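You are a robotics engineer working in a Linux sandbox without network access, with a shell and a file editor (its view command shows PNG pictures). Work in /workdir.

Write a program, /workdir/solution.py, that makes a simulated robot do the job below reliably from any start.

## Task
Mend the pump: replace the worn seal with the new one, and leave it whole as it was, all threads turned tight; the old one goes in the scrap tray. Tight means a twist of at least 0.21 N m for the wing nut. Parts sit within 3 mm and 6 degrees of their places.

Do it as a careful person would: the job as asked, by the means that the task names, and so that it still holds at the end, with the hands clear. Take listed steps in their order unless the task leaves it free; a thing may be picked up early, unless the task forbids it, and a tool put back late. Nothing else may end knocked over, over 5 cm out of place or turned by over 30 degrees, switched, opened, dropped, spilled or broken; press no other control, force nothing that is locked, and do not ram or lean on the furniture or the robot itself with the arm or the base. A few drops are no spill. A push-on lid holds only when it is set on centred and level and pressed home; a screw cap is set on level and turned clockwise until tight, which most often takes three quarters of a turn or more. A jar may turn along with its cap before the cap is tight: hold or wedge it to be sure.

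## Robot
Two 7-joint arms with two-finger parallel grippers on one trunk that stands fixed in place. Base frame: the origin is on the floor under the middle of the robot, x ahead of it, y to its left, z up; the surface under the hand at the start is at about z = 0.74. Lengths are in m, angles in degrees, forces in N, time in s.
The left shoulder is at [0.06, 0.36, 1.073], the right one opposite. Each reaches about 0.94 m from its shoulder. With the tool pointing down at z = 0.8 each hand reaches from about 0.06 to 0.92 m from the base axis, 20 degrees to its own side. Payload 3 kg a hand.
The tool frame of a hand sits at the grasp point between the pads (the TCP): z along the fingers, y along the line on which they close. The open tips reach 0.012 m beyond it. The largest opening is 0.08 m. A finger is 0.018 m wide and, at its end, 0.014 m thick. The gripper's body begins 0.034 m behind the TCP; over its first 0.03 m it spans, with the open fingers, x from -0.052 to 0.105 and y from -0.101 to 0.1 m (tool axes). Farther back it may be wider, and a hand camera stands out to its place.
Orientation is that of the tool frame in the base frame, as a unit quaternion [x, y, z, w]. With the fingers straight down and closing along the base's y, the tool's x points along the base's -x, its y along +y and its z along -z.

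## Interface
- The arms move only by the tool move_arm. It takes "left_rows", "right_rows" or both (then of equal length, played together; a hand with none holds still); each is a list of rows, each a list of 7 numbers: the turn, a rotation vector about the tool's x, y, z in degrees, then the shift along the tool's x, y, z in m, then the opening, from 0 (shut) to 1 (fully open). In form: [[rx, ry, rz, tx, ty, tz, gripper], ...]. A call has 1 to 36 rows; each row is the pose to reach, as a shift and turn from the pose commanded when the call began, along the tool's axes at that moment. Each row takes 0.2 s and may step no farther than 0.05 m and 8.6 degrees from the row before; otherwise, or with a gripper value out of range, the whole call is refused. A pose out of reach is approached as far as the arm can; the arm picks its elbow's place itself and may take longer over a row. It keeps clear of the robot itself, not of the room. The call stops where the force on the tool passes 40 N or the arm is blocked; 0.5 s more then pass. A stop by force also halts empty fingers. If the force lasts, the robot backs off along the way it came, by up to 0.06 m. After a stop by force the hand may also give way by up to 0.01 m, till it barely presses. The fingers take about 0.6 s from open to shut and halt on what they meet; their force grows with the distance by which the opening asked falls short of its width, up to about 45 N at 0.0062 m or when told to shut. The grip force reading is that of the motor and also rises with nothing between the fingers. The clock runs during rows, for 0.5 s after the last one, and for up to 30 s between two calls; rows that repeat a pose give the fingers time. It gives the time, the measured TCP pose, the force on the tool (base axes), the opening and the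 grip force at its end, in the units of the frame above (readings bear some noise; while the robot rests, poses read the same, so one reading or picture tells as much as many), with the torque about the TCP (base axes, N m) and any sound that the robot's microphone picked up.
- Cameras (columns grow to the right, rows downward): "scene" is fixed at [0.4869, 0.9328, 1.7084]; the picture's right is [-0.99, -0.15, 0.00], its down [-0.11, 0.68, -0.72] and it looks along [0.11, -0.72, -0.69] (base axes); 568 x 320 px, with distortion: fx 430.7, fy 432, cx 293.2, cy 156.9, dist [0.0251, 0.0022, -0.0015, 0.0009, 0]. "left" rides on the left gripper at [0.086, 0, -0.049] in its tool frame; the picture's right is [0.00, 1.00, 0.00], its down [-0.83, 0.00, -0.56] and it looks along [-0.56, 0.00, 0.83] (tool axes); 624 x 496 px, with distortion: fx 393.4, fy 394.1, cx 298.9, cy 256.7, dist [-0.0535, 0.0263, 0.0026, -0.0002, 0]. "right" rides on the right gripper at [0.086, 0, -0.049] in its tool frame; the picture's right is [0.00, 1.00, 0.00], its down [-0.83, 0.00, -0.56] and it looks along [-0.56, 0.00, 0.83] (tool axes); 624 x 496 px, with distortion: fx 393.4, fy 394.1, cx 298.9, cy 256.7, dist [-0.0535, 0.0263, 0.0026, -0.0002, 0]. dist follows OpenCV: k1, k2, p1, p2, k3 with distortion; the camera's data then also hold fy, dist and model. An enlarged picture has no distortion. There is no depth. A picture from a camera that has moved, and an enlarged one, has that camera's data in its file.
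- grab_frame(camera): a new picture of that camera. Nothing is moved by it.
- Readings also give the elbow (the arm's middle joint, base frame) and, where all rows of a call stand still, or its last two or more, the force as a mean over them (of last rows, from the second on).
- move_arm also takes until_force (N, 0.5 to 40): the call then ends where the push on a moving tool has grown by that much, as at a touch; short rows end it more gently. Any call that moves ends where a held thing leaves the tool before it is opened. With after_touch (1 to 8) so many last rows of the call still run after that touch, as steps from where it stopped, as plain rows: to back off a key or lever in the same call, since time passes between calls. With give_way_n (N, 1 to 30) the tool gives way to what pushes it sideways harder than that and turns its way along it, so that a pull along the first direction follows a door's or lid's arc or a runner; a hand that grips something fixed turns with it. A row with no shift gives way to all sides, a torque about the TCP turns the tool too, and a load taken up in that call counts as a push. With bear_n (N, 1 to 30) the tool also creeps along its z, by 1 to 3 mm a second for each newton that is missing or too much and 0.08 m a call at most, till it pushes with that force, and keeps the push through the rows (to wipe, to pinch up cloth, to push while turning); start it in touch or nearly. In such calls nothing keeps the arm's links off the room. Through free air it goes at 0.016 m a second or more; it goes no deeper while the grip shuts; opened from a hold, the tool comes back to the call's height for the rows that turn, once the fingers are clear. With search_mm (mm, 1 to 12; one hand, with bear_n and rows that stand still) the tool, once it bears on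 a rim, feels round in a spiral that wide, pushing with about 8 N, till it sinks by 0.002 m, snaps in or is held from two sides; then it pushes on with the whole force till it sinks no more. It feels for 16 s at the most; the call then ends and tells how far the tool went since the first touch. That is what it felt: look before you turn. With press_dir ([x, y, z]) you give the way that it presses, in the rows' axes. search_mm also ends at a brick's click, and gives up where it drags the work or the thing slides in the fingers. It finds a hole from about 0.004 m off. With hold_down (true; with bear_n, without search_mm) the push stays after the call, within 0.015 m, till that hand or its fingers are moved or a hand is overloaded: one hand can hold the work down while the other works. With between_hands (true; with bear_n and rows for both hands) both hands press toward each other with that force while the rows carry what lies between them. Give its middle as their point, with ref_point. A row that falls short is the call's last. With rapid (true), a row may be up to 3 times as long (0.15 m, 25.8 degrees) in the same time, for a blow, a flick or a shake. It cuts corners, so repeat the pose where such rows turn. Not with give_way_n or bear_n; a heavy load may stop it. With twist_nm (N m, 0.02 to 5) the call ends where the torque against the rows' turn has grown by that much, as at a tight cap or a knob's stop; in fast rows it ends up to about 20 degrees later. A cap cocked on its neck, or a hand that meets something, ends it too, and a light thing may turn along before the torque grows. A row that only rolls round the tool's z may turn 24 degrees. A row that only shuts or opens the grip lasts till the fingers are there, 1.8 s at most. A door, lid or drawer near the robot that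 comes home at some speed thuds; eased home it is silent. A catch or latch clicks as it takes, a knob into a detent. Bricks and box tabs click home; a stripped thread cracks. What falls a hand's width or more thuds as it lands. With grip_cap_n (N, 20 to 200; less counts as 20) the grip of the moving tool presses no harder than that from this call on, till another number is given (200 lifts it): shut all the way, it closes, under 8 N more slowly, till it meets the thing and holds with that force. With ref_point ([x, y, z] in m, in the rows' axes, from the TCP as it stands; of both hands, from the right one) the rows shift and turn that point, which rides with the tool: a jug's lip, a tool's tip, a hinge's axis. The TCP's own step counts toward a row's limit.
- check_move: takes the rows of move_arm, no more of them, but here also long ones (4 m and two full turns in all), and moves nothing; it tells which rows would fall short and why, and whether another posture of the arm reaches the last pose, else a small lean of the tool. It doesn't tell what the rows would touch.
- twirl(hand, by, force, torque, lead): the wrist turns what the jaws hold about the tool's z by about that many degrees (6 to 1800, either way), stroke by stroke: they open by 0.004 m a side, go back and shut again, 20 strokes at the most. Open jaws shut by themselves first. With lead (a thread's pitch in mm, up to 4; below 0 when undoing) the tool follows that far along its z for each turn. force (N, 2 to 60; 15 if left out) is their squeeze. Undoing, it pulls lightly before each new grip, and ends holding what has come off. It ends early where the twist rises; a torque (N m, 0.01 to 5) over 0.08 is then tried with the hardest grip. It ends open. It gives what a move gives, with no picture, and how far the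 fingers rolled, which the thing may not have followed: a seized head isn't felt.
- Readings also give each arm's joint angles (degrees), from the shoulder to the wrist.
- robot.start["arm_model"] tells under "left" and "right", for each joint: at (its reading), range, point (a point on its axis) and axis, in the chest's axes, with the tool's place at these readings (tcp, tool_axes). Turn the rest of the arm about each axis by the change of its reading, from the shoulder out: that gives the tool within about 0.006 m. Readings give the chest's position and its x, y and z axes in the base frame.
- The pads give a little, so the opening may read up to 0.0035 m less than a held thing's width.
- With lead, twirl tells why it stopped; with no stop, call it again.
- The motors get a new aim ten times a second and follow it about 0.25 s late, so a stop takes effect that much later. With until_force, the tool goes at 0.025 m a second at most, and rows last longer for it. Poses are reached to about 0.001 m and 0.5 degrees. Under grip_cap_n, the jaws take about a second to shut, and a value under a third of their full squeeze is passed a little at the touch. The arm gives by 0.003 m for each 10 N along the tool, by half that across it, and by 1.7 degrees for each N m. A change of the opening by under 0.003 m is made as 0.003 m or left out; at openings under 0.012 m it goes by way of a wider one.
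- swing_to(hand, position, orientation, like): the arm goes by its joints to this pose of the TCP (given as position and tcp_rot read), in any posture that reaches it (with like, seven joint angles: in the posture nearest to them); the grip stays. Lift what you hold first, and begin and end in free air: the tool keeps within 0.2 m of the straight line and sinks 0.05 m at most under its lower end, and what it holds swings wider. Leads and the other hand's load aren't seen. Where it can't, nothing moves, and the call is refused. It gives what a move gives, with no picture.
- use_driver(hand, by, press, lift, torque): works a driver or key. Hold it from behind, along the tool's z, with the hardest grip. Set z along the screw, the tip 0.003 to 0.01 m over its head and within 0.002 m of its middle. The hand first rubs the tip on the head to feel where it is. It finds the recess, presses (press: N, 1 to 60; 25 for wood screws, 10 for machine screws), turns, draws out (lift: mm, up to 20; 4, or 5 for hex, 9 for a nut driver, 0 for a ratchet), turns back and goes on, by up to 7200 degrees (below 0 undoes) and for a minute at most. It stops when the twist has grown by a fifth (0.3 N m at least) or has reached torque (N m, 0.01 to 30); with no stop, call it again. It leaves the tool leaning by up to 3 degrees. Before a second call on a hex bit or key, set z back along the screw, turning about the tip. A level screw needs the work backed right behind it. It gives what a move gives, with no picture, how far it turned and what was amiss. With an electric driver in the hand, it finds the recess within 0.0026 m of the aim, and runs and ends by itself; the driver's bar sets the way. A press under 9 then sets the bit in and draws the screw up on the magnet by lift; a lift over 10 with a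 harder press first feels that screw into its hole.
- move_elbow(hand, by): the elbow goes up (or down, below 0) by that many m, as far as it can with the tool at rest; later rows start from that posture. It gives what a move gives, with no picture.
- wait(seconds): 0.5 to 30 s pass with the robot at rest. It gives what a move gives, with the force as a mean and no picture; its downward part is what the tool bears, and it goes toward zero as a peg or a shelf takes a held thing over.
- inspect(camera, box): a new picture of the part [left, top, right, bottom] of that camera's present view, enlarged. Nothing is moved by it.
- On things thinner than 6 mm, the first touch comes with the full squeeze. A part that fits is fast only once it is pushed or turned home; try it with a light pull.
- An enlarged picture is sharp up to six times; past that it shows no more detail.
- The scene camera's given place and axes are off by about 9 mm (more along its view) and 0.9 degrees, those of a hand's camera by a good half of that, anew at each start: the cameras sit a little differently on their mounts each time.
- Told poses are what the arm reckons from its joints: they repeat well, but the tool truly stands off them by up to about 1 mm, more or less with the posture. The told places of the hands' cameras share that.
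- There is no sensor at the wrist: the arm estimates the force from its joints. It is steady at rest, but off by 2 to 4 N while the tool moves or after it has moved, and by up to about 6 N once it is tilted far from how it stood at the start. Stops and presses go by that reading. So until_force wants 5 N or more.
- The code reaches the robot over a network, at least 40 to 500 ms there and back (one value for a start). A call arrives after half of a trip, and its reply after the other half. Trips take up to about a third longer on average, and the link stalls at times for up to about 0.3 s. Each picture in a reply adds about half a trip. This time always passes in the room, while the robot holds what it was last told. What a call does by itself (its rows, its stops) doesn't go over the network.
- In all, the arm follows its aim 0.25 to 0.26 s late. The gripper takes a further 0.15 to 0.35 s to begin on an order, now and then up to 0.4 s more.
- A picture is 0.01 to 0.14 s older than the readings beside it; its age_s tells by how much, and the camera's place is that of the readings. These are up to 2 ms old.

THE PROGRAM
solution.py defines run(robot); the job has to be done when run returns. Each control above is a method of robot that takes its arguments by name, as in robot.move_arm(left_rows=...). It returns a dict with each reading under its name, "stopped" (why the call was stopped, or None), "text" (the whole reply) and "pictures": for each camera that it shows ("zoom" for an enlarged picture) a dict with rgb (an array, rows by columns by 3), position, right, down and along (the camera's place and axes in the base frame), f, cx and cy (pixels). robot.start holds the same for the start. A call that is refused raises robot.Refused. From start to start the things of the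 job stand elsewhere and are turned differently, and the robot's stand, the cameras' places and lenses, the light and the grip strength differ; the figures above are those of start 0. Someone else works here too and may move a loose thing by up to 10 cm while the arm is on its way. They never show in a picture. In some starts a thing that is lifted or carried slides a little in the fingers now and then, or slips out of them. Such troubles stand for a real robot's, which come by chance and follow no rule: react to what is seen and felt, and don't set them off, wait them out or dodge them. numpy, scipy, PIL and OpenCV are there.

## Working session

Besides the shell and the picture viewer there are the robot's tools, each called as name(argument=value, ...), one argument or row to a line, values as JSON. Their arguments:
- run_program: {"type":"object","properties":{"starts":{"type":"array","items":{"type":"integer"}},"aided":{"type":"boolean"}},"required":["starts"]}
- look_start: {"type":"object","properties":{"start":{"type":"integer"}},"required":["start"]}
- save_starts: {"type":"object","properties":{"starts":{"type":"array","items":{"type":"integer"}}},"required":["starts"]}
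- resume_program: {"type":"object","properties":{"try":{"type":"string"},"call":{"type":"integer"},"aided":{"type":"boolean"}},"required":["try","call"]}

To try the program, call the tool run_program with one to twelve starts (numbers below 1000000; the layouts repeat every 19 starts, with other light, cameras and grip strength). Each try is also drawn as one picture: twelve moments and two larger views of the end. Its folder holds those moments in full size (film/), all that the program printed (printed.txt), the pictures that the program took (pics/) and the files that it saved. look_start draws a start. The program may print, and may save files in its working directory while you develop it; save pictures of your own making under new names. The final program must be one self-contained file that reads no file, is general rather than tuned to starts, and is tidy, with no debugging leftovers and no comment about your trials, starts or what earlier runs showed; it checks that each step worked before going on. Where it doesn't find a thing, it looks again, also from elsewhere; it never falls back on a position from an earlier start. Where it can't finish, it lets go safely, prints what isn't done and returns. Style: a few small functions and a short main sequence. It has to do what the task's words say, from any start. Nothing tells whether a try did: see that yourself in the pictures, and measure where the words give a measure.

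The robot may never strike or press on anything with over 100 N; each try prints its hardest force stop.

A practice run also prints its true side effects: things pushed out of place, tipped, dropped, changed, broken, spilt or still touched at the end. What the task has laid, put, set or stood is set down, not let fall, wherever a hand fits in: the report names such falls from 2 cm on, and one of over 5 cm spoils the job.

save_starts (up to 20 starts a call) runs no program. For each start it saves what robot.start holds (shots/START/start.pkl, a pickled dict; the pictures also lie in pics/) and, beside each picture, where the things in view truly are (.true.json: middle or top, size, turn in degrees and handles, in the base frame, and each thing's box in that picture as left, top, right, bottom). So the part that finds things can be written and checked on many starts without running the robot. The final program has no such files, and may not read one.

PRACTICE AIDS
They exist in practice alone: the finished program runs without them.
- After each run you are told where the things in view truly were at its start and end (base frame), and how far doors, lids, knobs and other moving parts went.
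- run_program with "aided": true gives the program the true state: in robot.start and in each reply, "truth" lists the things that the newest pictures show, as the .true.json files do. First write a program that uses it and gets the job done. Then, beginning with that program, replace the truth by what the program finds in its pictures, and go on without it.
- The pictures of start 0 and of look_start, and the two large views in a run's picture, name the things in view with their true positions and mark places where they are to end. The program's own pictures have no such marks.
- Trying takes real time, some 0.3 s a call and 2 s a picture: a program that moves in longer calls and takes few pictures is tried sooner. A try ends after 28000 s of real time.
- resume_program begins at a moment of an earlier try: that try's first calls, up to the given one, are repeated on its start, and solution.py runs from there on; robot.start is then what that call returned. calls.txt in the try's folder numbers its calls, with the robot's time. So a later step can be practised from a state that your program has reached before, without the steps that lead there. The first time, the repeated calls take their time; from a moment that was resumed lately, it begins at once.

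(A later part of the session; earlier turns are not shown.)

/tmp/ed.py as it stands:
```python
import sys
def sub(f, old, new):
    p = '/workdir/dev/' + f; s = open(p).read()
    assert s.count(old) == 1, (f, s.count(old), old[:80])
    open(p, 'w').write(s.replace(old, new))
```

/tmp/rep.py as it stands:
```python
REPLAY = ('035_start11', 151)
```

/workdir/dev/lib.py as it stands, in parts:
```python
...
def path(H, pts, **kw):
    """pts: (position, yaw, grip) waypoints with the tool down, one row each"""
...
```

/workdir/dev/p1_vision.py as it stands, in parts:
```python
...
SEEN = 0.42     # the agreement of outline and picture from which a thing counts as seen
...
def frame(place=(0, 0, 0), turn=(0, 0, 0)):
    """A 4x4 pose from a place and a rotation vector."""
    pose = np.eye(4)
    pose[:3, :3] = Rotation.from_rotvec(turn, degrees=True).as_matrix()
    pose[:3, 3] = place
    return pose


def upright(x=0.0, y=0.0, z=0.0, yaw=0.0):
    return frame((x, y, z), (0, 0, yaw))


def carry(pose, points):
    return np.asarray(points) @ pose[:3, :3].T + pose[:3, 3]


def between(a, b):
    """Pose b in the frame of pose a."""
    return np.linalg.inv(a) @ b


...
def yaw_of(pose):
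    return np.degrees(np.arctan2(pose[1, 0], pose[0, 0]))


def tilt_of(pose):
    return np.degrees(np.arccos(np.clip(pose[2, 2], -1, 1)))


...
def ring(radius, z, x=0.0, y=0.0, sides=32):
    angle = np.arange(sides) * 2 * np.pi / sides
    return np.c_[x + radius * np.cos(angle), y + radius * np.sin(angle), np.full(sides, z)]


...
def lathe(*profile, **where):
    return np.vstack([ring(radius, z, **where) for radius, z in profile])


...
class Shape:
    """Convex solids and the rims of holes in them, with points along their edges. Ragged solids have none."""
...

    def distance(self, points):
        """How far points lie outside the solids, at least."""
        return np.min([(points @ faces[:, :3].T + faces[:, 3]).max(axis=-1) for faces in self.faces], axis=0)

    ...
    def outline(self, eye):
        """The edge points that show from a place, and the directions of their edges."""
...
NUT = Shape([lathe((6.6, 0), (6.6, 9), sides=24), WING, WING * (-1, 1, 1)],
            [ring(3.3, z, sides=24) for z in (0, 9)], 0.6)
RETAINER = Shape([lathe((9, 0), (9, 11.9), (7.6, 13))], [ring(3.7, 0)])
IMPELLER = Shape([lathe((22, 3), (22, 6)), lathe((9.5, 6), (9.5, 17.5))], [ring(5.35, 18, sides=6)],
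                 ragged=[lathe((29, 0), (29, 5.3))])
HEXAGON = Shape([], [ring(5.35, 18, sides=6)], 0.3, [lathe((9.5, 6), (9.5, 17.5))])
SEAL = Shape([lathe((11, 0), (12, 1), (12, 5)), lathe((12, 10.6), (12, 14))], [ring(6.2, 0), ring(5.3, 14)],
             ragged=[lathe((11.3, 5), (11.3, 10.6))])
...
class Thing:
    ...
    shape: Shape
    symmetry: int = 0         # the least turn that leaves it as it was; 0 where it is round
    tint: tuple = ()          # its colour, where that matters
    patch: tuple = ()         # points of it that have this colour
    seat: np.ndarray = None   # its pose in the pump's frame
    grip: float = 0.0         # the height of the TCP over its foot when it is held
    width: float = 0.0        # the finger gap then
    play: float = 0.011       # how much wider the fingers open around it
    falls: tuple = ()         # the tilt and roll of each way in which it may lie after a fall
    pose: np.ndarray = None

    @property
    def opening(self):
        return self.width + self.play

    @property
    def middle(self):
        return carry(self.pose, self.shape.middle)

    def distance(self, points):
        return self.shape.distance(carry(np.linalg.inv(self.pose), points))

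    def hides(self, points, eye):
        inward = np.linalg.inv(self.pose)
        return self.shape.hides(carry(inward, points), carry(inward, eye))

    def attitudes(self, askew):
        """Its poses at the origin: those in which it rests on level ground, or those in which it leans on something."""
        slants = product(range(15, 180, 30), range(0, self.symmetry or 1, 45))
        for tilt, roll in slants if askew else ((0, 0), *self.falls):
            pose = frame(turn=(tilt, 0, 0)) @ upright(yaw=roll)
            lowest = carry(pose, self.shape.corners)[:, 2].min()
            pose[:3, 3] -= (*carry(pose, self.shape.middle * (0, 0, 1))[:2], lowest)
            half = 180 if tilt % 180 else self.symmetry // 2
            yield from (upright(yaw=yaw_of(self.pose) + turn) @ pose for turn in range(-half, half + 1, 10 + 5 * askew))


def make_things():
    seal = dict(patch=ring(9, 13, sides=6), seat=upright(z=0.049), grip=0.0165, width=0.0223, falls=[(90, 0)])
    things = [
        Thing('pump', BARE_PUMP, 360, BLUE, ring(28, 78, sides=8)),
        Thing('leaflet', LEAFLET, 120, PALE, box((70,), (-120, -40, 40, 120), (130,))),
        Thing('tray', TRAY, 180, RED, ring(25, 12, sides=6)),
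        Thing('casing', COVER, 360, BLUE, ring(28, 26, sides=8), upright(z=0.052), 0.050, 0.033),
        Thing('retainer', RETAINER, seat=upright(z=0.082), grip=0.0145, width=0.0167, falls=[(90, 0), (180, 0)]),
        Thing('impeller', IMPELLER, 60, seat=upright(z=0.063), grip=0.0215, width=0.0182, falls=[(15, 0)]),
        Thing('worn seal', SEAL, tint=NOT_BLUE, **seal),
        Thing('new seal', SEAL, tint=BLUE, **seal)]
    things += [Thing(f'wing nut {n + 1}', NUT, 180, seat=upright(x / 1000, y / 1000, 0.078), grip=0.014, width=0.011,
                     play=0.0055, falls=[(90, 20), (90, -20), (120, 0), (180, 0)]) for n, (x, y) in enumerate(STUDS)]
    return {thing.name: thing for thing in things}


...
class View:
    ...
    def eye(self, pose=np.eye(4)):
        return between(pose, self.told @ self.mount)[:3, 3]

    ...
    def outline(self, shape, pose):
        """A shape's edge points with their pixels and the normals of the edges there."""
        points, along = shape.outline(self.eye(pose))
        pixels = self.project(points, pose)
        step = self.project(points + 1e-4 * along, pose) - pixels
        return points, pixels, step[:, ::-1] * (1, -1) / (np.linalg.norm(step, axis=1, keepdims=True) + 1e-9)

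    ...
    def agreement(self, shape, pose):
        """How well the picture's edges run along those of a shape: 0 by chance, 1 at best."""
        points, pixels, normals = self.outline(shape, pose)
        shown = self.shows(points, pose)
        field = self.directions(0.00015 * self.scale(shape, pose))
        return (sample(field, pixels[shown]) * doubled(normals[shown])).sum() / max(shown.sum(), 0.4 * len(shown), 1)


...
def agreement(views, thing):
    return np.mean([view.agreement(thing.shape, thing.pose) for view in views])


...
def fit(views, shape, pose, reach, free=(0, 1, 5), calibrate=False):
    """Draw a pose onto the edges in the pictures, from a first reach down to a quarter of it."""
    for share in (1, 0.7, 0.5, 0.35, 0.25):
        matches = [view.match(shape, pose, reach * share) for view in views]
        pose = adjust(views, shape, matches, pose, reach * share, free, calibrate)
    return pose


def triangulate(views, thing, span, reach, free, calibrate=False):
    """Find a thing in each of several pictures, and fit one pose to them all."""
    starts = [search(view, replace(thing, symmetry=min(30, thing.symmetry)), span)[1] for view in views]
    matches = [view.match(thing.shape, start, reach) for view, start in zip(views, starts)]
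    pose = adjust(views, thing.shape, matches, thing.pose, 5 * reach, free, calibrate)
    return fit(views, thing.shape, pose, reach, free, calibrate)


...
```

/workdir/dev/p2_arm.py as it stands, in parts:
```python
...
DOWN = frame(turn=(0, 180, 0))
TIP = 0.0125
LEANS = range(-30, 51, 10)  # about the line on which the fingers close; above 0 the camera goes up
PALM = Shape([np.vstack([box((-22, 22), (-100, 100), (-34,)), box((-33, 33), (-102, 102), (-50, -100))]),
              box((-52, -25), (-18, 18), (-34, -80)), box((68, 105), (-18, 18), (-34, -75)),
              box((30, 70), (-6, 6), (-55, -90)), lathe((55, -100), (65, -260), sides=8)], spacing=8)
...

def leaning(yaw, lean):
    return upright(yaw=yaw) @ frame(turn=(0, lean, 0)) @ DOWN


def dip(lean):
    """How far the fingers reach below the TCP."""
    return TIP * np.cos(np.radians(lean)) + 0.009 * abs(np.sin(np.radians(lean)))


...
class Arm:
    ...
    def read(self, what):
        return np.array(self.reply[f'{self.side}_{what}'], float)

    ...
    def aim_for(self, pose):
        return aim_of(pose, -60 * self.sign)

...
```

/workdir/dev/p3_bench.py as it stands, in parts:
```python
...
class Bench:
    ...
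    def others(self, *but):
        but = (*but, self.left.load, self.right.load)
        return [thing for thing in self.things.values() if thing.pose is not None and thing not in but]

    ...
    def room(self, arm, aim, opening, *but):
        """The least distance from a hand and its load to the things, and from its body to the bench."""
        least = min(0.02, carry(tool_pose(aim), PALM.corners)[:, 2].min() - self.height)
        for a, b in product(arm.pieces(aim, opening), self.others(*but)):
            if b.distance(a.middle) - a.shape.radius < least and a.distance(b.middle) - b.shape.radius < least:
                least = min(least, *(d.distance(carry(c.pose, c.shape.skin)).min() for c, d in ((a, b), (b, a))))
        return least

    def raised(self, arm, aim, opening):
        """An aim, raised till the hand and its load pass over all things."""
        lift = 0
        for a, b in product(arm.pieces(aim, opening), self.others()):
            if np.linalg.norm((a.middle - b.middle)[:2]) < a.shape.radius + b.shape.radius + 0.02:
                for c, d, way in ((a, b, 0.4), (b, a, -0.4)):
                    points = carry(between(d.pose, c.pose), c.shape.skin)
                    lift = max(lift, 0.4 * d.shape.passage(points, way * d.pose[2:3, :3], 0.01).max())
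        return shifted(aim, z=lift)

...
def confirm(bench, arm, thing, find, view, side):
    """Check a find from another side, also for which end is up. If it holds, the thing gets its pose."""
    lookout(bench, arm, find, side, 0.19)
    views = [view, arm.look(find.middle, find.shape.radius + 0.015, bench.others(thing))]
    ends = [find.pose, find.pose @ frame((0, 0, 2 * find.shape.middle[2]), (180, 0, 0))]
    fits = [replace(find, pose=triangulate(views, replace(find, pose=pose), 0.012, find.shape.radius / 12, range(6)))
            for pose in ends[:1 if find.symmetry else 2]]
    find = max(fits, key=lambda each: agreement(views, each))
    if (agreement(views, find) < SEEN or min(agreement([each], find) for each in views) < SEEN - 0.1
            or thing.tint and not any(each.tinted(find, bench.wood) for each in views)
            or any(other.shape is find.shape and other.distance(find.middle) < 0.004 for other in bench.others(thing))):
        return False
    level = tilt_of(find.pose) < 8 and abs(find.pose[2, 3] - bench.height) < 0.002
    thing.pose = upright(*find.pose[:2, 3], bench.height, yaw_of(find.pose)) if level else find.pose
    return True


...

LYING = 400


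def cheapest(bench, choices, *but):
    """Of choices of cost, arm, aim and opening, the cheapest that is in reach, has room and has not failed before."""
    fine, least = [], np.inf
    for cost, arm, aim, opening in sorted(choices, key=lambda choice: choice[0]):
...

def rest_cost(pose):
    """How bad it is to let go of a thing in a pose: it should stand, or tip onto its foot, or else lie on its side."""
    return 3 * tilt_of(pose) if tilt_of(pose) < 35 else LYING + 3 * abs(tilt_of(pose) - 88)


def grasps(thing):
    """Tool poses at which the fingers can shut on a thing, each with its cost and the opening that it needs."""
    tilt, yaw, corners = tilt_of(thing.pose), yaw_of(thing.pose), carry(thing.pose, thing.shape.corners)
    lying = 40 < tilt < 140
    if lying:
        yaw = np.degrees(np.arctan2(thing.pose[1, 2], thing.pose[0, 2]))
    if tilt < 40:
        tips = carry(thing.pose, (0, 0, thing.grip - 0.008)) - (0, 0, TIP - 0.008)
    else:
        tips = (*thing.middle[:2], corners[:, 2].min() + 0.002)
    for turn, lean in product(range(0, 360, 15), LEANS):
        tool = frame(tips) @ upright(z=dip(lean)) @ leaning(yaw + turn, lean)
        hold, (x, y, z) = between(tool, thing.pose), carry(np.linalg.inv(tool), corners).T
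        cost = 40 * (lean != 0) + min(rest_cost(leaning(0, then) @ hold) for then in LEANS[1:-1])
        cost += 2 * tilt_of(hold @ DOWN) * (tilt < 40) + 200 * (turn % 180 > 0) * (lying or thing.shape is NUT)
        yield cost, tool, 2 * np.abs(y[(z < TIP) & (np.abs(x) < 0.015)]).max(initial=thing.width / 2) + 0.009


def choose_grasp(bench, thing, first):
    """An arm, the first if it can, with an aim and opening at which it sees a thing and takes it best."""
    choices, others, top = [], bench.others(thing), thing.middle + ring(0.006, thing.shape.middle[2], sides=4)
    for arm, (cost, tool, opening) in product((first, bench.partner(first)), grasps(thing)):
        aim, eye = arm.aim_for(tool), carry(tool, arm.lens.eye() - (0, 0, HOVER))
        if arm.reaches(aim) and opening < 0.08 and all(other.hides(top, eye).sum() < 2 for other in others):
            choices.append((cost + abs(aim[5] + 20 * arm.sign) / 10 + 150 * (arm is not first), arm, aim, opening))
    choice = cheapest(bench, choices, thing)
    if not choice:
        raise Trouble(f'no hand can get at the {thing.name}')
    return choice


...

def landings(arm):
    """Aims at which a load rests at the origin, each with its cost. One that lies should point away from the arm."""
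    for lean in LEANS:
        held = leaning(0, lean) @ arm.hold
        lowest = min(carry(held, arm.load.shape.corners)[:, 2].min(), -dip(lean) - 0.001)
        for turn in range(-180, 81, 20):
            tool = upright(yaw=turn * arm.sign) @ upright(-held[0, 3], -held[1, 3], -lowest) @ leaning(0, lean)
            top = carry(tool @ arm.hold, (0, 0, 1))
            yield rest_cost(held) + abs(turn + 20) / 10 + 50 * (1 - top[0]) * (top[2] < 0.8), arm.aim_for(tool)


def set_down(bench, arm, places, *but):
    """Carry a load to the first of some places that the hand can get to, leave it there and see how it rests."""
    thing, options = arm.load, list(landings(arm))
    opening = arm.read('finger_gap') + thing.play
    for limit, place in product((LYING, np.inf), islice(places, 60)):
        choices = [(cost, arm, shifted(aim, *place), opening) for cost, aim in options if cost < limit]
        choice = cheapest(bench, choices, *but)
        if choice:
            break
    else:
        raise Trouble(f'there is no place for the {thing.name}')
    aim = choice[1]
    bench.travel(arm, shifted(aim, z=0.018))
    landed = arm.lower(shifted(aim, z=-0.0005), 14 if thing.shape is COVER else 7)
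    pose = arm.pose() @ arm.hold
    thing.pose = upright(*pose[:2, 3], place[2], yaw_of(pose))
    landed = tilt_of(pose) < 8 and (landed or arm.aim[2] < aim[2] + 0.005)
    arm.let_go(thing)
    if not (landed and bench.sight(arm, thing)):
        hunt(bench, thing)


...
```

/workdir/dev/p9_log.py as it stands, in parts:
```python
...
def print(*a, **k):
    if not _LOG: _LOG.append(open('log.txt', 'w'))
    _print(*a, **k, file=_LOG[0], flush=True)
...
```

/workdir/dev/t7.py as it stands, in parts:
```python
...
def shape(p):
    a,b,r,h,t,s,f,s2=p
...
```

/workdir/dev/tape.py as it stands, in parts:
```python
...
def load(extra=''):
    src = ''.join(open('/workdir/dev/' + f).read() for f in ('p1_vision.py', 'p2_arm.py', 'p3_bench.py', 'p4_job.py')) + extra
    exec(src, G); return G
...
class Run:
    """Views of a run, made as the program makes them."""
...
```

```bash
cd /workdir/dev; mkdir -p old/v43; cp p[1-4]*.py old/v43/; cat > /tmp/e1.py <<'EOF'
import sys; sys.path.insert(0,'/tmp')
from ed import sub
sub('p1_vision.py', '''(7.6, 13))], [ring(3.7, 0)])
IMPELLER = Shape([lathe((22, 3), (22, 6)), lathe((9.5, 6), (9.5, 17.5))], [ring(5.35, 18, sides=6)],
                 ragged=[lathe((29, 0), (29, 5.3))])
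HEXAGON = Shape([], [ring(5.35, 18, sides=6)], 0.3, [lathe((9.5, 6), (9.5, 17.5))])
''', '''(7.6, 13))], [ring(4.9, 0), ring(9, 8.7)])
BORE = [ring(5.35, z, sides=6) for z in (0, 18)]
IMPELLER = Shape([lathe((22, 3), (22, 6)), lathe((9.5, 6), (9.5, 17.5))], [*BORE, ring(22, 0)],
                 ragged=[lathe((29, 0), (29, 5.3))])
HEXAGON = Shape([], BORE, 0.3, [lathe((9.5, 0), (9.5, 17.5)), lathe((29, 0), (29, 5.3))])
''')
sub('p1_vision.py', '''    falls: tuple = ()         # the tilt and roll of each way in which it may lie after a fall
''', '''    falls: tuple = ()         # the tilt and roll of each way in which it may lie after a fall
    rights: float = 35        # let go at a smaller tilt than this, it tips onto its foot
''')
sub('p1_vision.py', '''grip=0.0215, width=0.0182, falls=[(15, 0)]),
''', '''grip=0.0215, width=0.0182,
              falls=[(15, 0), (180, 0)], rights=75),
''')
sub('p1_vision.py', '''def triangulate(views''', '''def evidence(views, thing):
    """How strongly pictures speak for a pose, each allowed a little shift. Many edges count for more than few."""
    poses = [fit([view], thing.shape, thing.pose, 0.001) for view in views]
    return sum(view.agreement(thing.shape, pose) * np.sqrt(len(view.outline(thing.shape, pose)[0]))
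               for view, pose in zip(views, poses))


def triangulate(views''')
sub('p3_bench.py', '''            for pose in ends[:1 if find.symmetry else 2]]
    find = max(fits, key=lambda each: agreement(views, each))
    if (agreement(views, find) < SEEN or min(agreement([each], find) for each in views) < SEEN - 0.1
''', '''            for pose in ends]
    find = max(fits, key=lambda each: evidence(views, each))
    if (agreement(views, find) < SEEN or min(agreement([each], find) for each in views) < SEEN - 0.1
            or find.bottom < bench.height - 0.004
''')
sub('p1_vision.py', '''    def distance(self, points):
        return self.shape.distance(carry(np.linalg.inv(self.pose), points))
''', '''    @property
    def bottom(self):
        return carry(self.pose, self.shape.corners)[:, 2].min()

    def distance(self, points):
        return self.shape.distance(carry(np.linalg.inv(self.pose), points))
''')
sub('p1_vision.py', '''            lowest = carry(pose, self.shape.corners)[:, 2].min()
            pose[:3, 3] -= (*carry(pose, self.shape.middle * (0, 0, 1))[:2], lowest)
''', '''            pose[:3, 3] -= (*carry(pose, self.shape.middle * (0, 0, 1))[:2], replace(self, pose=pose).bottom)
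''')
sub('p3_bench.py', '''        """An aim, raised till the hand and its load pass over all things."""
        lift = 0
        for a, b in product(arm.pieces(aim, opening), self.others()):
''', '''        """An aim, raised till the hand and its load pass over the bench and all things."""
        pieces = arm.pieces(aim, opening)
        lift = max(0, self.height + 0.015 - min(piece.bottom for piece in pieces))
        for a, b in product(pieces, self.others()):
''')
s=open('/workdir/dev/p3_bench.py').read()
a=s.index('def rest_cost'); b=s.index('def choose_grasp')
s=s[:a]+'''def releases(thing, hold):
    """Tool poses at which to let go of a thing at the origin, each with its cost.

    It should stand, or tip onto its foot, or else lie on its side, and it should not have to fall far.
    """
    for tool, floor in STANCES:
        held = replace(thing, pose=tool @ hold)
        tilt, fall = tilt_of(held.pose), max(0, held.bottom - floor)
        cost = 3 * tilt if tilt < thing.rights else LYING + 3 * abs(tilt - 88)
        yield cost + 7000 * fall, tool + frame((*-held.pose[:2, 3], fall - held.bottom)) - np.eye(4)


def grasps(thing):
    """Tool poses at which the fingers can shut on a thing, each with its cost and the opening that it needs.

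    They take it about its middle or, at a cost and where it does not taper, by its top.
    """
    tilt, corners = tilt_of(thing.pose), carry(thing.pose, thing.shape.corners)
    lying = 40 < tilt < 140
    yaw = np.degrees(np.arctan2(thing.pose[1, 2], thing.pose[0, 2])) if lying else yaw_of(thing.pose)
    deep = (*thing.middle[:2], max(thing.bottom + 0.002, thing.middle[2] - TIP))
    if tilt < 40:
        deep = carry(thing.pose, (0, 0, thing.grip - 0.008)) - (0, 0, TIP - 0.008)
    top = corners[corners[:, 2] > corners[:, 2].max() - 0.008]
    shallow = (*(top.min(axis=0) + top.max(axis=0))[:2] / 2, top[:, 2].max() - 0.008)
    for tips, turn, lean in product((deep, shallow), range(0, 360, 15), range(-30, 51, 10)):
        tool = frame(tips) @ upright(z=dip(lean)) @ leaning(yaw + turn, lean)
        hold, (x, y, z) = between(tool, thing.pose), carry(np.linalg.inv(tool), corners).T
        width, below = (2 * np.abs(y[(z < end) & (np.abs(x) < 0.015)]).max(initial=0) for end in (TIP, TIP + 0.003))
        if tips is deep or below < width + 0.002:
            cost = 40 * (lean != 0) + 80 * (tips is shallow) + min(cost for cost, _ in releases(thing, hold))
            cost += 2 * tilt_of(hold @ DOWN) * (tilt < 40) + 200 * (turn % 180 > 0) * (lying or thing.shape is NUT)
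            yield cost, tool, max(width, thing.width * (tips is deep)) + 0.009


'''+s[b:]
a=s.index('def landings'); b=s.index('def set_down')
s=s[:a]+'''def landings(arm):
    """Aims at which to let go of a load at the origin, with their costs. If it lies, it should point ahead."""
    for (cost, tool), turn in product(releases(arm.load, arm.hold), range(-180, 81, 20)):
        tool = upright(yaw=turn * arm.sign) @ tool
        yield cost + abs(turn + 20) / 10 + 50 * (1 - (tool @ arm.hold)[0, 2]) * (cost >= LYING), arm.aim_for(tool)


'''+s[b:]
s=s.replace('''LYING = 400
''','''LYING = 400

# The leans at which a hand can let go of a thing, each with the level that the bench may then have at most
STANCES = [(leaning(0, lean), min(-dip(lean) - 0.001, carry(leaning(0, lean), PALM.corners)[:, 2].min() - 0.003))
           for lean in range(-30, 81, 10)]
''')
open('/workdir/dev/p3_bench.py','w').write(s)
sub('p2_arm.py', '''LEANS = range(-30, 51, 10)  # about the line on which the fingers close; above 0 the camera goes up
''', '')
sub('p2_arm.py', '''def leaning(yaw, lean):
''', '''def leaning(yaw, lean):
    """The tool leaning about the line on which the fingers close. With a lean above 0 the camera goes up."""
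''')
sub('p3_bench.py', "tool + frame((*-held.pose[:2, 3], fall - held.bottom)) - np.eye(4)", "upright(*-held.pose[:2, 3], fall - held.bottom) @ tool")
EOF
python3 /tmp/e1.py; ./build.sh p9_log.py; cat resume.sh; time python3 t_hard.py 040_start380; python3 - <<'EOF'
from tape import *
t=read('040_start380'); print(t[0][2]['arm_model']['left']['range'])
EOF
```

```text
1400 ../solution.py
#!/bin/bash
# resume.sh RUN CALL: build a solution that replays the tape up to CALL and then goes on live
cd /workdir/dev; echo "REPLAY = ('$1', $2)" > /tmp/rep.py; ./build.sh p9_log.py /tmp/rep.py
[0.6749 0.1595 0.7405]
wing nut 1 1 0.8s l l l l l l l l l l X75@-25/z5 X75@-25/z5 l l l X85@19/z0 X88@11/z0 l l l l l l l l l l l l l l l l l l l l l l l
wing nut 1 0 0.5s l l l l l l l X45@-10/z14 X49@124/z14 r l l l l l l l l l l l l l l l l l l l l l l l l l l l l l l
retainer 0 0.8s l l l X40@-153/z14 X44@-74/z14 X47@-140/z14 X49@104/z14 l l l l l l l l l l l l l l l l l l l l l l l l l l l l l l l l l
worn seal 0 0.6s l l l l l X51@21/z14 l l l X70@121/z5 l l l l l l l l l l l l l l l l l l l l l l l l l l l l l l
[[-164.0, 164.0], [-99.0, 99.0], [-164.0, 164.0], [6.0, 174.0], [-164.0, 164.0], [-33.0, 179.0], [-209.0, 119.0]]
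real	1m49.550s
user	1m49.651s
sys	0m0.072s
```

```bash
cd /workdir/dev; ./resume.sh 043_start12 151; sed -n 150,153p ../runs/043_start12/calls.txt | cut -c1-150
```

```text
1401 ../solution.py
150 462.8 s move_arm
151 464.0 s move_arm
152 466.0 s move_arm
153 466.1 s inspect
```

resume_program(
  try="runs/043_start12",
  call=151,
  aided=true,
)

```text
start 12: the program ran to its end; ended at 2358 s after 886 calls; force stops 0; side effects: none; picture: runs/044_start12/film.png
truly, at the start (base frame, m): new seal middle [0.655, -0.117, 0.747], turned -174.0 degrees; three eared casing middle [0.676, 0.01, 0.823], turned -90.0 degrees; wing nut middle [0.726, 0.01, 0.826], turned -90.0 degrees; wing nut middle [0.653, 0.056, 0.826], turned -90.0 degrees; wing nut middle [0.653, -0.036, 0.826], turned -90.0 degrees; scrap top [0.735, -0.24, 0.744], turned -90.0 degrees; scrap tray middle [0.735, -0.24, 0.751], turned -90.0 degrees
truly, at the end (base frame, m): new seal middle [0.675, 0.01, 0.796], turned -133.0 degrees; vaned impeller middle [0.54, 0.331, 0.749], turned -109.0 degrees; three eared casing middle [0.435, -0.189, 0.771], turned -91.0 degrees; impeller retainer middle [0.496, 0.11, 0.747], turned -89.0 degrees; wing nut middle [0.655, 0.19, 0.748], turned -20.0 degrees; wing nut middle [0.495, 0.05, 0.748], turned -20.0 degrees; wing nut middle [0.494, -0.03, 0.748], turned -20.0 degrees; worn seal middle [0.738, -0.237, 0.751], turned -85.0 degrees; scrap top [0.735, -0.24, 0.744], turned -90.0 degrees
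ls TRUE [0.536, 0.328, 0.749] yaw -5.0 tilt 180
506 found impeller [535. 328. 749.] tilt 179 in 11 calls 
529 found impeller [538. 331. 750.] tilt 180 in 12 calls TRUE [0.539, 0.33, 0.749] yaw 114.0 tilt 180
552 found impeller [539. 332. 750.] tilt 180 in 12 calls 
575 found impeller [539. 331. 749.] tilt 179 in 12 calls TRUE [0.54, 0.331, 0.749] yaw -125.0 tilt 180
598 found impeller [539. 331. 750.] tilt 180 in 12 calls TRUE [0.539, 0.331, 0.749] yaw 115.0 tilt 180
621 found impeller [539. 331. 750.] tilt 180 in 12 calls 
644 found impeller [541. 333. 749.] tilt 180 in 12 calls 
644 Trying again: the impeller cannot be taken as needed
653 found impeller [541. 333. 750.] tilt 179 in 9 calls 
676 found impeller [539. 331. 750.] tilt 180 in 12 calls 
700 found impeller [540. 332. 750.] tilt 180 in 12 calls 
723 found impeller [540. 332. 750.] tilt 179 in 12 calls 
725 Trying again: the impeller is not where it was
736 found impeller [540. 332. 749.] tilt 180 in 11 calls 
759 found impeller [538. 330. 750.] tilt 180 in 12 calls TRUE [0.538, 0.33, 0.749] yaw 145.0 tilt 180
782 found impeller [534. 328. 750.] tilt 180 in 12 calls TRUE [0.535, 0.327, 0.749] yaw 25.0 tilt 180
805 found impeller [538. 331. 750.] tilt 179 in 12 calls 
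828 found impeller [541. 333. 749.] tilt 180 in 12 calls TRUE [0.541, 0.332, 0.749] yaw 145.0 tilt 180
851 found impeller [540. 333. 749.] tilt 180 in 12 calls TRUE [0.541, 0.332, 0.749] yaw 25.0 tilt 180
874 found impeller [539. 332. 749.] tilt 179 in 12 calls TRUE [0.539, 0.331, 0.749] yaw -95.0 tilt 180
896 found impeller [535. 328. 749.] tilt 180 in 11 calls 
919 found impeller [540. 332. 750.] tilt 180 in 12 calls 
919 Trying again: the impeller cannot be taken as needed
927 found impeller [540. 332. 750.] tilt 179 in 8 calls 
950 found impeller [540. 332. 750.] tilt 180 in 12 calls TRUE [0.541, 0.332, 0.749] yaw -94.0 tilt 180
952 Trying again: the impeller is not where it was
964 found impeller [541. 333. 748.] tilt 180 in 12 calls TRUE [0.541, 0.332, 0.749] yaw -94.0 tilt 180
987 found impeller [539. 331. 749.] tilt 180 in 12 calls 
1010 found impeller [540. 332. 750.] tilt 180 in 12 calls 
1033 found impeller [539. 332. 750.] tilt 179 in 12 calls TRUE [0.54, 0.331, 0.749] yaw -109.0 tilt 180
1035 Trying again: the impeller is not where it was
1035 Stopped because too many troubles with the impeller. Not done: slide_on impeller; press_on retainer; slide_on casing; screw_on wing nut 3; screw_on wing nut 2; screw_on wing nut 1
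```

```bash
cd /workdir/runs; awk '$1+0>=151 && $1+0<=300' 044_start12/log.txt | grep -v "swing err" | cut -c1-200 | head -70
```

```text
  151 464s l let_go<travel n3 [0.6251 0.1112 0.906 ] [ -0.   -0.1 -20.2] F [-1.1, 0.4, 0.5] Tz 0.04 gap 0.029  
  151 hunt impeller from [0.6253 0.1108 0.8347] yaw -0.1 tilt 0
  152 494s l travel<lookout n6 [0.5504 0.1109 0.9903] [-0.2 -0.1 -0.1] F [-0.8, 0.3, 1.8] Tz 0.24 gap 0.0794  
    177 scan impeller span 0.12  tiles 24: 0.56 [0.5972 0.1484 0.7574] yaw 7.1 tilt 179;
  178 516s l travel<lookout n14 [0.5855 0.1049 0.9297] [ 0.   0.3 75. ] F [-0.3, -1.5, 1.6] Tz 0.2 gap 0.0794  
    179 confirm impeller [0.597  0.1483 0.7577] yaw 8.0 tilt 179 [0.55 0.68] 
    179 confirm impeller [0.597  0.1483 0.7517] yaw 18.6 tilt 0 [0.25 0.32] 
    179 grasp impeller [0.597  0.1483 0.7577] yaw 8.0 tilt 179 left [  0.5971   0.1482   0.7569  -2.4201 -19.853   -6.9502] opening 0.0670
  180 524s l travel<take n18 [0.5799 0.1508 0.8046] [ -2.3 -19.8  -6.9] F [-0.8, -1.3, 0.6] Tz 0.34 gap 0.0673  
    181 spot impeller span 0.008 agree 0.60 [0.5984 0.1478 0.7577] yaw 8.5 tilt 179 moved [ 1.3 -0.5  0. ] 
  182 526s l settle<take n2 [0.5912 0.1487 0.7782] [ -2.3 -19.8  -6.9] F [0.2, 0.0, -0.7] Tz 0.32 gap 0.0673  
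  184 529s l lower<take n9 [0.5987 0.1478 0.7567] [ -2.3 -19.8  -6.4] F [0.3, -1.4, 0.2] Tz 0.38 gap 0.0673  
  185 531s l grip<take n2 [0.5988 0.1479 0.7568] [ -2.3 -19.8  -6.4] F [0.4, -1.3, 0.2] Tz 0.36 gap 0.0558  
  186 532s l pick<remove n3 [0.5897 0.1487 0.7805] [ -2.3 -19.8  -6.4] F [-0.2, -0.9, -1.3] Tz 0.12 gap 0.0558  
  187 539s l travel<set_down n30 [0.4768 0.1903 0.7859] [  17.1  -46.6 -157.5] F [-0.7, -1.6, -0.6] Tz 0.32 gap 0.0  stopped in row 28 (left hand): the held thing left the tool; the commanded pose is 
  188 540s l grip<let_go n2 [0.477  0.1904 0.7859] [  17.2  -46.6 -157.4] F [-0.3, -1.4, -0.7] Tz 0.32 gap 0.029  
  189 542s l let_go<travel n3 [0.4412 0.178  0.8182] [  17.1  -46.6 -157.5] F [0.3, -1.3, -0.2] Tz 0.16 gap 0.029  
  189 hunt impeller from [0.4762 0.19   0.7862] yaw -118.1 tilt 111
  190 551s l travel<travel n33 [0.3601 0.42   1.0795] [-0.1  0.1  0. ] F [-0.3, 0.0, -0.6] Tz 0.05 gap 0.029  
  191 552s l settle<travel n2 [0.36   0.4199 1.0796] [-0.1  0.1  0. ] F [-0.3, 0.2, -0.6] Tz 0.06 gap 0.029  
  193 562s l travel<lookout n10 [0.4087 0.1924 0.9893] [0.  0.1 0. ] F [-2.0, 0.0, 1.3] Tz 0.5 gap 0.08  
    201 scan impeller span 0.12  tiles 7: 0.49 [0.5198 0.1939 0.7574] yaw -109.0 tilt 179; 0.49 [0.5198 0.1939 0.7574] yaw -110.2 tilt 179;
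  202 572s l travel<lookout n14 [0.5084 0.1508 0.93  ] [-0.1  0.1 75.1] F [-1.0, 0.9, 0.7] Tz 0.32 gap 0.08  
    203 confirm impeller [0.5193 0.1941 0.7583] yaw -110.2 tilt 180 [0.43 0.65] TRUE [0.52, 0.193, 0.749] yaw 41.0 tilt 180
    203 confirm impeller [0.5194 0.1941 0.7521] yaw -102.6 tilt 1 [0.2  0.34] TRUE [0.52, 0.193, 0.749] yaw 41.0 tilt 180
    203 grasp impeller [0.5193 0.1941 0.7583] yaw -110.2 tilt 180 left [  0.5194   0.1941   0.7575  -6.8896 -18.7759 -20.1501] opening 0.0670
  204 581s l travel<take n20 [0.5032 0.1997 0.8044] [ -7.  -18.9 -20. ] F [-0.3, -0.3, 1.0] Tz 0.22 gap 0.067  
    205 spot impeller span 0.008 agree 0.03 [0.526  0.195  0.7583] yaw -103.4 tilt 180 moved [6.7 0.9 0. ] 
  205 hunt impeller from [0.5193 0.1941 0.7583] yaw -110.2 tilt 180
  206 585s l travel<lookout n9 [0.4443 0.1947 0.9898] [-0.2 -0.1 -0.1] F [0.0, -0.3, 0.3] Tz 0.04 gap 0.08  
    216 scan impeller span 0.12  tiles 9: 0.57 [0.4455 0.1682 0.7574] yaw -109.7 tilt 180; 0.53 [0.4456 0.1682 0.7574] yaw -110.5 tilt 179;
  217 596s l travel<travel n10 [0.3596 0.4198 1.0796] [-0.2 -0.1 -0.1] F [-0.5, -0.4, 0.9] Tz 0.1 gap 0.08  
  218 597s l settle<travel n2 [0.3597 0.4197 1.0796] [-0.2 -0.1 -0.1] F [-0.7, -0.5, 0.9] Tz 0.09 gap 0.08  
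  220 602s l travel<lookout n14 [0.4335 0.1243 0.93  ] [ 0.1  0.1 75. ] F [-0.5, -0.5, 1.1] Tz 0.19 gap 0.08  
    221 confirm impeller [0.4453 0.1683 0.7582] yaw -108.9 tilt 179 [0.53 0.7 ] 
    221 confirm impeller [0.4453 0.1683 0.7517] yaw -115.8 tilt 3 [0.23 0.2 ] 
    221 grasp impeller [0.4453 0.1683 0.7582] yaw -108.9 tilt 179 left [  0.4453   0.1681   0.7573  -6.4701 -18.9245 -18.875 ] opening 0.0673
  222 610s l travel<travel n14 [0.3596 0.4204 1.0799] [ 0.2 -0.  -0.2] F [-0.7, 0.0, 0.5] Tz 0.0 gap 0.08  
  223 611s l settle<travel n2 [0.3597 0.4204 1.0797] [ 0.2 -0.  -0.1] F [-0.8, -0.2, 0.3] Tz 0.0 gap 0.08  
  225 617s l travel<take n13 [0.4284 0.1737 0.804 ] [ -6.4 -18.9 -18.8] F [-0.3, -1.1, 1.2] Tz 0.32 gap 0.067  
    226 spot impeller span 0.008 agree 0.51 [0.446  0.1678 0.7582] yaw -109.1 tilt 179 moved [ 0.6 -0.5  0. ] 
  227 619s l settle<take n2 [0.4383 0.1707 0.7777] [ -6.6 -18.7 -19.3] F [0.2, 0.5, 0.7] Tz 0.29 gap 0.067  
  229 622s l lower<take n9 [0.4463 0.1674 0.7575] [ -6.6 -18.7 -19.3] F [0.3, -0.1, 0.3] Tz 0.51 gap 0.067  
  230 624s l grip<take n2 [0.4462 0.1673 0.7575] [ -6.6 -18.7 -19.3] F [0.2, -0.3, 0.2] Tz 0.53 gap 0.0575  
  231 625s l pick<remove n3 [0.4373 0.1704 0.7809] [ -6.6 -18.7 -19.3] F [0.3, -0.4, -1.8] Tz 0.18 gap 0.0575  
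  232 632s l travel<set_down n27 [0.5153 0.2116 0.7867] [  32.1  -38.1 -139.6] F [-1.3, -1.7, -1.3] Tz 0.19 gap 0.0575  
  233 634s l lower<set_down n8 [0.5158 0.2118 0.7688] [  32.1  -38.1 -139.6] F [-1.0, -1.2, 0.8] Tz 0.41 gap 0.0575  
  234 635s l grip<let_go n2 [0.5156 0.2116 0.7684] [  32.1  -38.1 -139.6] F [-1.1, -1.6, 1.2] Tz 0.33 gap 0.0684  
  235 636s l let_go<set_down n3 [0.4859 0.1867 0.7999] [  32.2  -38.1 -139.6] F [-0.6, -1.1, -1.2] Tz 0.25 gap 0.0684  
  235 hunt impeller from [0.5153 0.2112 0.7399] yaw 131.2 tilt 0
  236 644s l travel<travel n31 [0.3596 0.42   1.08  ] [ 0.1 -0.1 -0.2] F [-0.3, -0.3, 0.5] Tz 0.09 gap 0.0684  
  237 644s l settle<travel n2 [0.3596 0.42   1.08  ] [ 0.1 -0.1 -0.2] F [0.0, -0.3, 0.4] Tz 0.07 gap 0.0684  
  239 650s l travel<lookout n10 [0.4406 0.211  0.9899] [0.1 0.  0. ] F [-0.2, -0.5, 1.3] Tz 0.25 gap 0.08  
    248 scan impeller span 0.12  tiles 8: 0.52 [0.5395 0.233  0.7574] yaw 134.8 tilt 179;
  249 662s l travel<lookout n14 [0.5274 0.1895 0.9299] [-0.3 -0.  75.2] F [-0.9, -0.7, 0.7] Tz 0.11 gap 0.08  
    250 confirm impeller [0.5387 0.233  0.7585] yaw 137.9 tilt 180 [0.46 0.6 ] TRUE [0.539, 0.232, 0.749] yaw -72.0 tilt 180
    250 confirm impeller [0.5387 0.2329 0.7525] yaw 141.4 tilt 1 [0.19 0.28] TRUE [0.539, 0.232, 0.749] yaw -72.0 tilt 180
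  251 669s l travel<take n17 [0.6746 0.0107 0.8554] [ -0.1   0.2 -19.9] F [0.4, 0.0, 1.5] Tz 0.07 gap 0.0335  
    252 spot worn seal span 0.008 agree 0.64 [0.6749 0.0112 0.7889] yaw 0.1 tilt 0 moved [-0.2  0.4  0. ] TRUE [0.675, 0.01, 0.796] yaw -92.0 tilt 0
  253 670s l settle<take n2 [0.6745 0.0112 0.8272] [ -0.1   0.2 -19.9] F [0.3, 0.0, 0.6] Tz 0.04 gap 0.0335  
  255 674s l lower<take n9 [0.6751 0.0116 0.8055] [ -0.1   0.2 -19.9] F [0.2, -1.2, 1.6] Tz 0.37 gap 0.0335  
  256 675s l grip<take n2 [0.6749 0.0113 0.8056] [ -0.1   0.2 -19.9] F [0.0, -1.6, 1.5] Tz 0.08 gap 0.0218  
  257 679s l lift<pull_off n14 [0.6747 0.0111 0.857 ] [ -0.1   0.1 -19.8] F [-1.0, -1.0, 0.4] Tz -0.16 gap 0.0218  
  258 683s l travel<set_down n16 [0.4344 0.011  0.7742] [ -0.2   0.2 -19.9] F [-0.7, 0.7, 0.7] Tz 0.19 gap 0.0218  
  259 685s l lower<set_down n8 [0.4354 0.0107 0.7565] [ -0.2   0.2 -19.9] F [-1.1, 0.4, 1.2] Tz 0.28 gap 0.0218  
  260 687s l grip<let_go n2 [0.4353 0.0108 0.7553] [ -0.2   0.2 -19.9] F [-0.9, 0.6, 0.7] Tz 0.35 gap 0.0329  
  261 688s l let_go<set_down n3 [0.4347 0.0112 0.8058] [ -0.1   0.1 -19.9] F [-0.7, 0.9, 0.6] Tz -0.02 gap 0.0329  
    262 spot worn seal span 0.008 agree 0.62 [0.4349 0.011  0.7399] yaw 0.2 tilt 0 moved [-0.5  0.4  0. ] TRUE [0.435, 0.01, 0.747] yaw -89.0 tilt 0
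    262 grasp worn seal [0.4349 0.011  0.7399] yaw 0.2 tilt 0 right [ 0.4349  0.011   0.7564  0.     -0.     15.1515] opening 0.0329
  263 694s l travel<travel n16 [0.36   0.4198 1.0798] [-0.1  0.2 -0.1] F [-1.2, -1.4, 0.5] Tz 0.09 gap 0.0329  
```

```bash
cd /workdir/dev; cat > t_flip.py <<'EOF'
from tape import *; globals().update(load())
R=Run('044_start12'); b=R.bench; T=b.things
T['leaflet'].pose=upright(.9,.1,b.height); T['tray'].pose=upright(.735,-.24,b.height,0)
th=T['impeller']; th.pose=upright(.54,.23,b.height+.0182)@frame(turn=(180,0,0))
best={}
for cost,tool,op in grasps(th):
    aim=b.left.aim_for(tool); lean=round(np.degrees(np.arcsin(tool[2,0])))
    key=(lean,round((tool[2,3]-b.height)*1000))
    if key not in best:
        hold=between(tool,th.pose)
        best[key]=1; print(key,round(cost),round(op,3),'room %.4f'%b.room(b.left,aim,op,th),[(round(c),round(tilt_of(t@hold)),round(replace(th,pose=t@hold).bottom*1000)) for c,t in releases(th,hold)][-4:])
EOF
python3 t_flip.py
```

```text
(-30, 18) 397 0.067 room -0.0050 [(436, 100, 0), (420, 90, 2), (506, 80, 12), (357, 70, 21)]
(-20, 18) 488 0.067 room 0.0136 [(466, 110, 0), (448, 100, 2), (485, 90, 11), (561, 80, 20)]
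(-10, 17) 524 0.067 room 0.0200 [(496, 120, 0), (484, 110, 3), (513, 100, 11), (541, 90, 19)]
(0, 15) 526 0.067 room 0.0200 [(526, 130, 0), (529, 120, 5), (551, 110, 12), (571, 100, 19)]
(10, 17) 596 0.067 room 0.0200 [(556, 140, 0), (571, 130, 6), (589, 120, 13), (605, 110, 20)]
(20, 18) 572 0.067 room 0.0200 [(598, 150, 2), (618, 140, 9), (631, 130, 15), (642, 120, 21)]
(30, 18) 536 0.067 room 0.0200 [(626, 160, 1), (665, 150, 11), (680, 140, 18), (686, 130, 23)]
(40, 18) 506 0.067 room 0.0107 [(662, 170, 2), (696, 160, 11), (729, 150, 20), (736, 140, 26)]
(50, 18) 476 0.067 room -0.0004 [(704, 180, 4), (735, 170, 13), (764, 160, 21), (788, 150, 29)]
(-30, 26) 495 0.067 room 0.0025 [(436, 100, 0), (420, 90, 2), (515, 80, 13), (375, 70, 24)]
(-20, 25) 559 0.067 room 0.0200 [(466, 110, 0), (439, 100, 0), (485, 90, 11), (571, 80, 21)]
(-10, 24) 586 0.067 room 0.0200 [(496, 120, 0), (466, 110, 0), (504, 100, 10), (541, 90, 19)]
(0, 23) 583 0.067 room 0.0200 [(526, 130, 0), (503, 120, 1), (533, 110, 10), (562, 100, 18)]
(10, 24) 657 0.067 room 0.0200 [(556, 140, 0), (537, 130, 2), (563, 120, 10), (587, 110, 17)]
(20, 25) 646 0.067 room 0.0200 [(586, 150, 0), (578, 140, 3), (598, 130, 10), (616, 120, 17)]
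(30, 26) 616 0.067 room 0.0200 [(616, 160, 0), (619, 150, 5), (639, 140, 12), (652, 130, 18)]
(40, 26) 586 0.067 room 0.0182 [(646, 170, 0), (647, 160, 4), (684, 150, 14), (696, 140, 20)]
(50, 25) 556 0.067 room 0.0071 [(676, 180, 0), (683, 170, 5), (714, 160, 14), (743, 150, 22)]
```

```bash
cd /workdir/dev; cat > /tmp/e1.py <<'EOF'
import sys; sys.path.insert(0,'/tmp')
from ed import sub
sub('p3_bench.py', '''
# The leans at which a hand can let go of a thing, each with the level that the bench may then have at most
''', '''LEANS = (-25, -12, 0, 10, 20, 30, 40, 50)

# The leans at which a hand can let go of a thing, each with the level that the bench may then have at most
''')
sub('p3_bench.py', "for lean in range(-30, 81, 10)]", "for lean in (*LEANS, 60, 70, 80)]")
sub('p3_bench.py', "range(0, 360, 15), range(-30, 51, 10))", "range(0, 360, 15), LEANS)")
sub('p3_bench.py', "7000 * fall", "5000 * fall")
sub('p1_vision.py', "rights=75", "rights=78")
EOF
python3 /tmp/e1.py; python3 t_flip.py | head -3; ./resume.sh 043_start12 151
```

```text
(-25, 18) 366 0.067 room 0.0043 [(451, 105, 0), (430, 95, 2), (466, 85, 11), (326, 75, 20)]
(-12, 17) 511 0.067 room 0.0200 [(490, 118, 0), (471, 108, 2), (485, 98, 11), (496, 88, 19)]
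(0, 15) 520 0.067 room 0.0200 [(526, 130, 0), (520, 120, 5), (527, 110, 12), (533, 100, 19)]
1402 ../solution.py
```

resume_program(
  try="runs/043_start12",
  call=151,
  aided=true,
)

```text
start 12: the program ran to its end; ended at 1153 s after 320 calls; force stops 0; side effects: none; picture: runs/045_start12/film.png
truly, at the start (base frame, m): new seal middle [0.655, -0.117, 0.747], turned -174.0 degrees; three eared casing middle [0.676, 0.01, 0.823], turned -90.0 degrees; wing nut middle [0.726, 0.01, 0.826], turned -90.0 degrees; wing nut middle [0.653, 0.056, 0.826], turned -90.0 degrees; wing nut middle [0.653, -0.036, 0.826], turned -90.0 degrees; scrap top [0.735, -0.24, 0.744], turned -90.0 degrees; scrap tray middle [0.735, -0.24, 0.751], turned -90.0 degrees
truly, at the end (base frame, m): new seal middle [0.675, 0.01, 0.796], turned -135.0 degrees; vaned impeller middle [0.675, 0.01, 0.812], turned 30.0 degrees; three eared casing middle [0.676, 0.01, 0.823], turned -89.0 degrees; wing nut middle [0.726, 0.01, 0.826], turned -27.0 degrees; wing nut middle [0.653, 0.056, 0.826], turned 48.0 degrees; wing nut middle [0.653, -0.036, 0.826], turned 27.0 degrees; worn seal middle [0.739, -0.237, 0.751], turned -84.0 degrees; scrap top [0.735, -0.24, 0.744], turned -90.0 degrees
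151 Trying again: the impeller left the fingers
178 found impeller [597. 148. 749.] tilt 179 in 27 calls 
200 found impeller [531. 216. 749.] tilt 0 in 11 calls TRUE [0.532, 0.215, 0.749] yaw 25.0 tilt 0
215 Trying again: the worn seal is not where it was
231 found worn seal [361. -15. 747.] tilt 0 in 16 calls TRUE [0.361, -0.015, 0.747] yaw -91.0 tilt 0
469 The pump is mended and the worn seal is in the tray.
```

```bash
cd /workdir/dev; awk '$1+0>=178 && $1+0<=200' ../runs/045_start12/log.txt | grep -v "swing err" | cut -c1-170; python3 - <<'EOF'
from tape import *
t=read('045_start12')
for n in range(184,190):
    if 'left_joint angles' in t[n][2]: print(n,t[n][2]['left_joint angles'],t[n][2]['left_elbow'])
EOF
./resume.sh 043_start412 283
```

```text
    178 confirm impeller [0.5968 0.1482 0.758 ] yaw 8.5 tilt 179 [0.54 0.66] 
    178 confirm impeller [0.5968 0.1481 0.752 ] yaw 30.3 tilt 1 [0.26 0.3 ] 
    178 grasp impeller [0.5968 0.1482 0.758 ] yaw 8.5 tilt 179 left [  0.5968   0.1481   0.7575  -9.1653 -23.2593 -21.5069] opening 0.0671
  179 525s l travel<take n21 [0.5771 0.1557 0.8029] [ -9.2 -23.3 -21.5] F [-0.7, -0.8, 0.6] Tz 0.25 gap 0.0673  
    180 spot impeller span 0.008 agree 0.52 [0.5979 0.1476 0.758 ] yaw 8.1 tilt 179 moved [ 1.1 -0.6  0. ] 
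  181 526s l settle<take n2 [0.5894 0.1509 0.7773] [ -9.4 -23.1 -22. ] F [-0.7, -0.3, 0.9] Tz 0.36 gap 0.0673  
  183 530s l lower<take n9 [0.5979 0.1473 0.7576] [ -9.5 -23.2 -22. ] F [0.2, 0.2, 0.9] Tz 0.17 gap 0.0673  
  184 532s l grip<take n2 [0.5979 0.1473 0.7576] [ -9.5 -23.2 -22. ] F [-0.1, 0.0, 1.1] Tz 0.18 gap 0.0575  
  185 533s l pick<remove n3 [0.588  0.1518 0.7801] [ -9.4 -23.1 -22. ] F [0.9, -0.3, -0.7] Tz 0.02 gap 0.0575  
  186 539s l travel<set_down n24 [0.5142 0.2104 0.8063] [-27.3  75.3  20. ] F [-1.6, 6.0, 2.5] Tz 0.43 gap 0.0573  
  187 541s l lower<set_down n8 [0.5145 0.2106 0.7875] [-27.5  75.1  20.2] F [-1.9, 5.5, 2.8] Tz 0.63 gap 0.0573  
  188 543s l grip<let_go n2 [0.5145 0.2106 0.7875] [-27.5  75.1  20.2] F [-1.9, 5.5, 3.9] Tz 0.61 gap 0.0683  
  189 544s l let_go<set_down n3 [0.5601 0.2275 0.7966] [-27.3  75.2  20. ] F [-1.5, 5.4, 3.7] Tz 0.43 gap 0.0683  
  189 hunt impeller from [0.5149 0.2109 0.7399] yaw 134.1 tilt 0
  190 548s l travel<lookout n18 [0.4396 0.2112 0.9905] [-0.2  0.  -0.1] F [0.7, -0.9, 0.6] Tz 0.23 gap 0.08  
    198 scan impeller span 0.12  tiles 7: 0.55 [0.5314 0.2163 0.7399] yaw 112.2 tilt 0;
  199 558s l travel<lookout n14 [0.5198 0.1731 0.9301] [-0.2  0.  74.9] F [-0.4, -0.1, 0.6] Tz 0.34 gap 0.08  
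    200 confirm impeller [0.5314 0.2164 0.7398] yaw 114.0 tilt 0 [0.57 0.68] TRUE [0.532, 0.215, 0.749] yaw 25.0 tilt 0
    200 confirm impeller [0.5288 0.2128 0.7522] yaw 105.3 tilt 152 [0.05 0.05] TRUE [0.532, 0.215, 0.749] yaw 25.0 tilt 0
184 [21.2, 38.2, -0.2, 131.4, -2.4, -14.6, 1.5] [0.303, 0.2659, 1.271]
185 [21.0, 33.6, -0.1, 135.0, -2.5, -13.7, 1.5] [0.2871, 0.2729, 1.2911]
186 [-10.3, 61.5, 20.2, 81.5, 16.5, 111.7, 27.9] [0.3751, 0.388, 1.156]
187 [-9.7, 64.0, 19.7, 79.7, 16.0, 111.1, 27.4] [0.378, 0.3862, 1.142]
188 [-9.7, 64.0, 19.7, 79.7, 16.0, 111.1, 27.4] [0.378, 0.3862, 1.142]
189 [-8.7, 71.6, 19.3, 62.4, 15.4, 120.8, 29.6] [0.385, 0.3822, 1.0992]
1402 ../solution.py
```

resume_program(
  try="runs/043_start412",
  call=283,
  aided=true,
)

```text
start 412: the program crashed; ended at 653 s after 0 calls; force stops 0; side effects: none; picture: runs/046_start412/film.png
truly, at the start (base frame, m): new seal middle [0.609, 0.214, 0.747], turned 60.0 degrees; three eared casing middle [0.626, 0.06, 0.823], turned -90.0 degrees; impeller retainer middle [0.625, 0.06, 0.828], turned -90.0 degrees; wing nut middle [0.676, 0.06, 0.826], turned -90.0 degrees; wing nut middle [0.603, 0.106, 0.826], turned -90.0 degrees; wing nut middle [0.603, 0.014, 0.826], turned -90.0 degrees; scrap top [0.685, -0.19, 0.744], turned -90.0 degrees; scrap tray middle [0.685, -0.19, 0.751], turned -90.0 degrees; leaflet middle [0.851, 0.148, 0.873], turned -82.0 degrees
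truly, at the end (base frame, m): new seal middle [0.609, 0.214, 0.747], turned 60.0 degrees; three eared casing middle [0.465, 0.301, 0.771], turned -92.0 degrees; impeller retainer middle [0.445, 0.121, 0.747], turned -89.0 degrees; wing nut middle [0.586, -0.14, 0.748], turned -20.0 degrees; wing nut middle [0.445, 0.062, 0.748], turned -8.0 degrees; wing nut middle [0.446, 0.0, 0.748], turned -20.0 degrees; scrap top [0.685, -0.19, 0.744], turned -90.0 degrees; scrap tray middle [0.685, -0.19, 0.751], turned -90.0 degrees; leaflet middle [0.851, 0.148, 0.873], turned -82.0 degrees
57 Trying again: the left hand did not get to its aim: out of reach
60 Trying again: the wing nut 1 left the fingers
84 found wing nut 1 [459.  63. 746.] tilt 89 in 24 calls TRUE [0.457, 0.063, 0.746] yaw 42.0 tilt 90
86 Trying again: the right hand did not get to its aim: out of reach
replay diverges at 87: inspect vs move_arm
```

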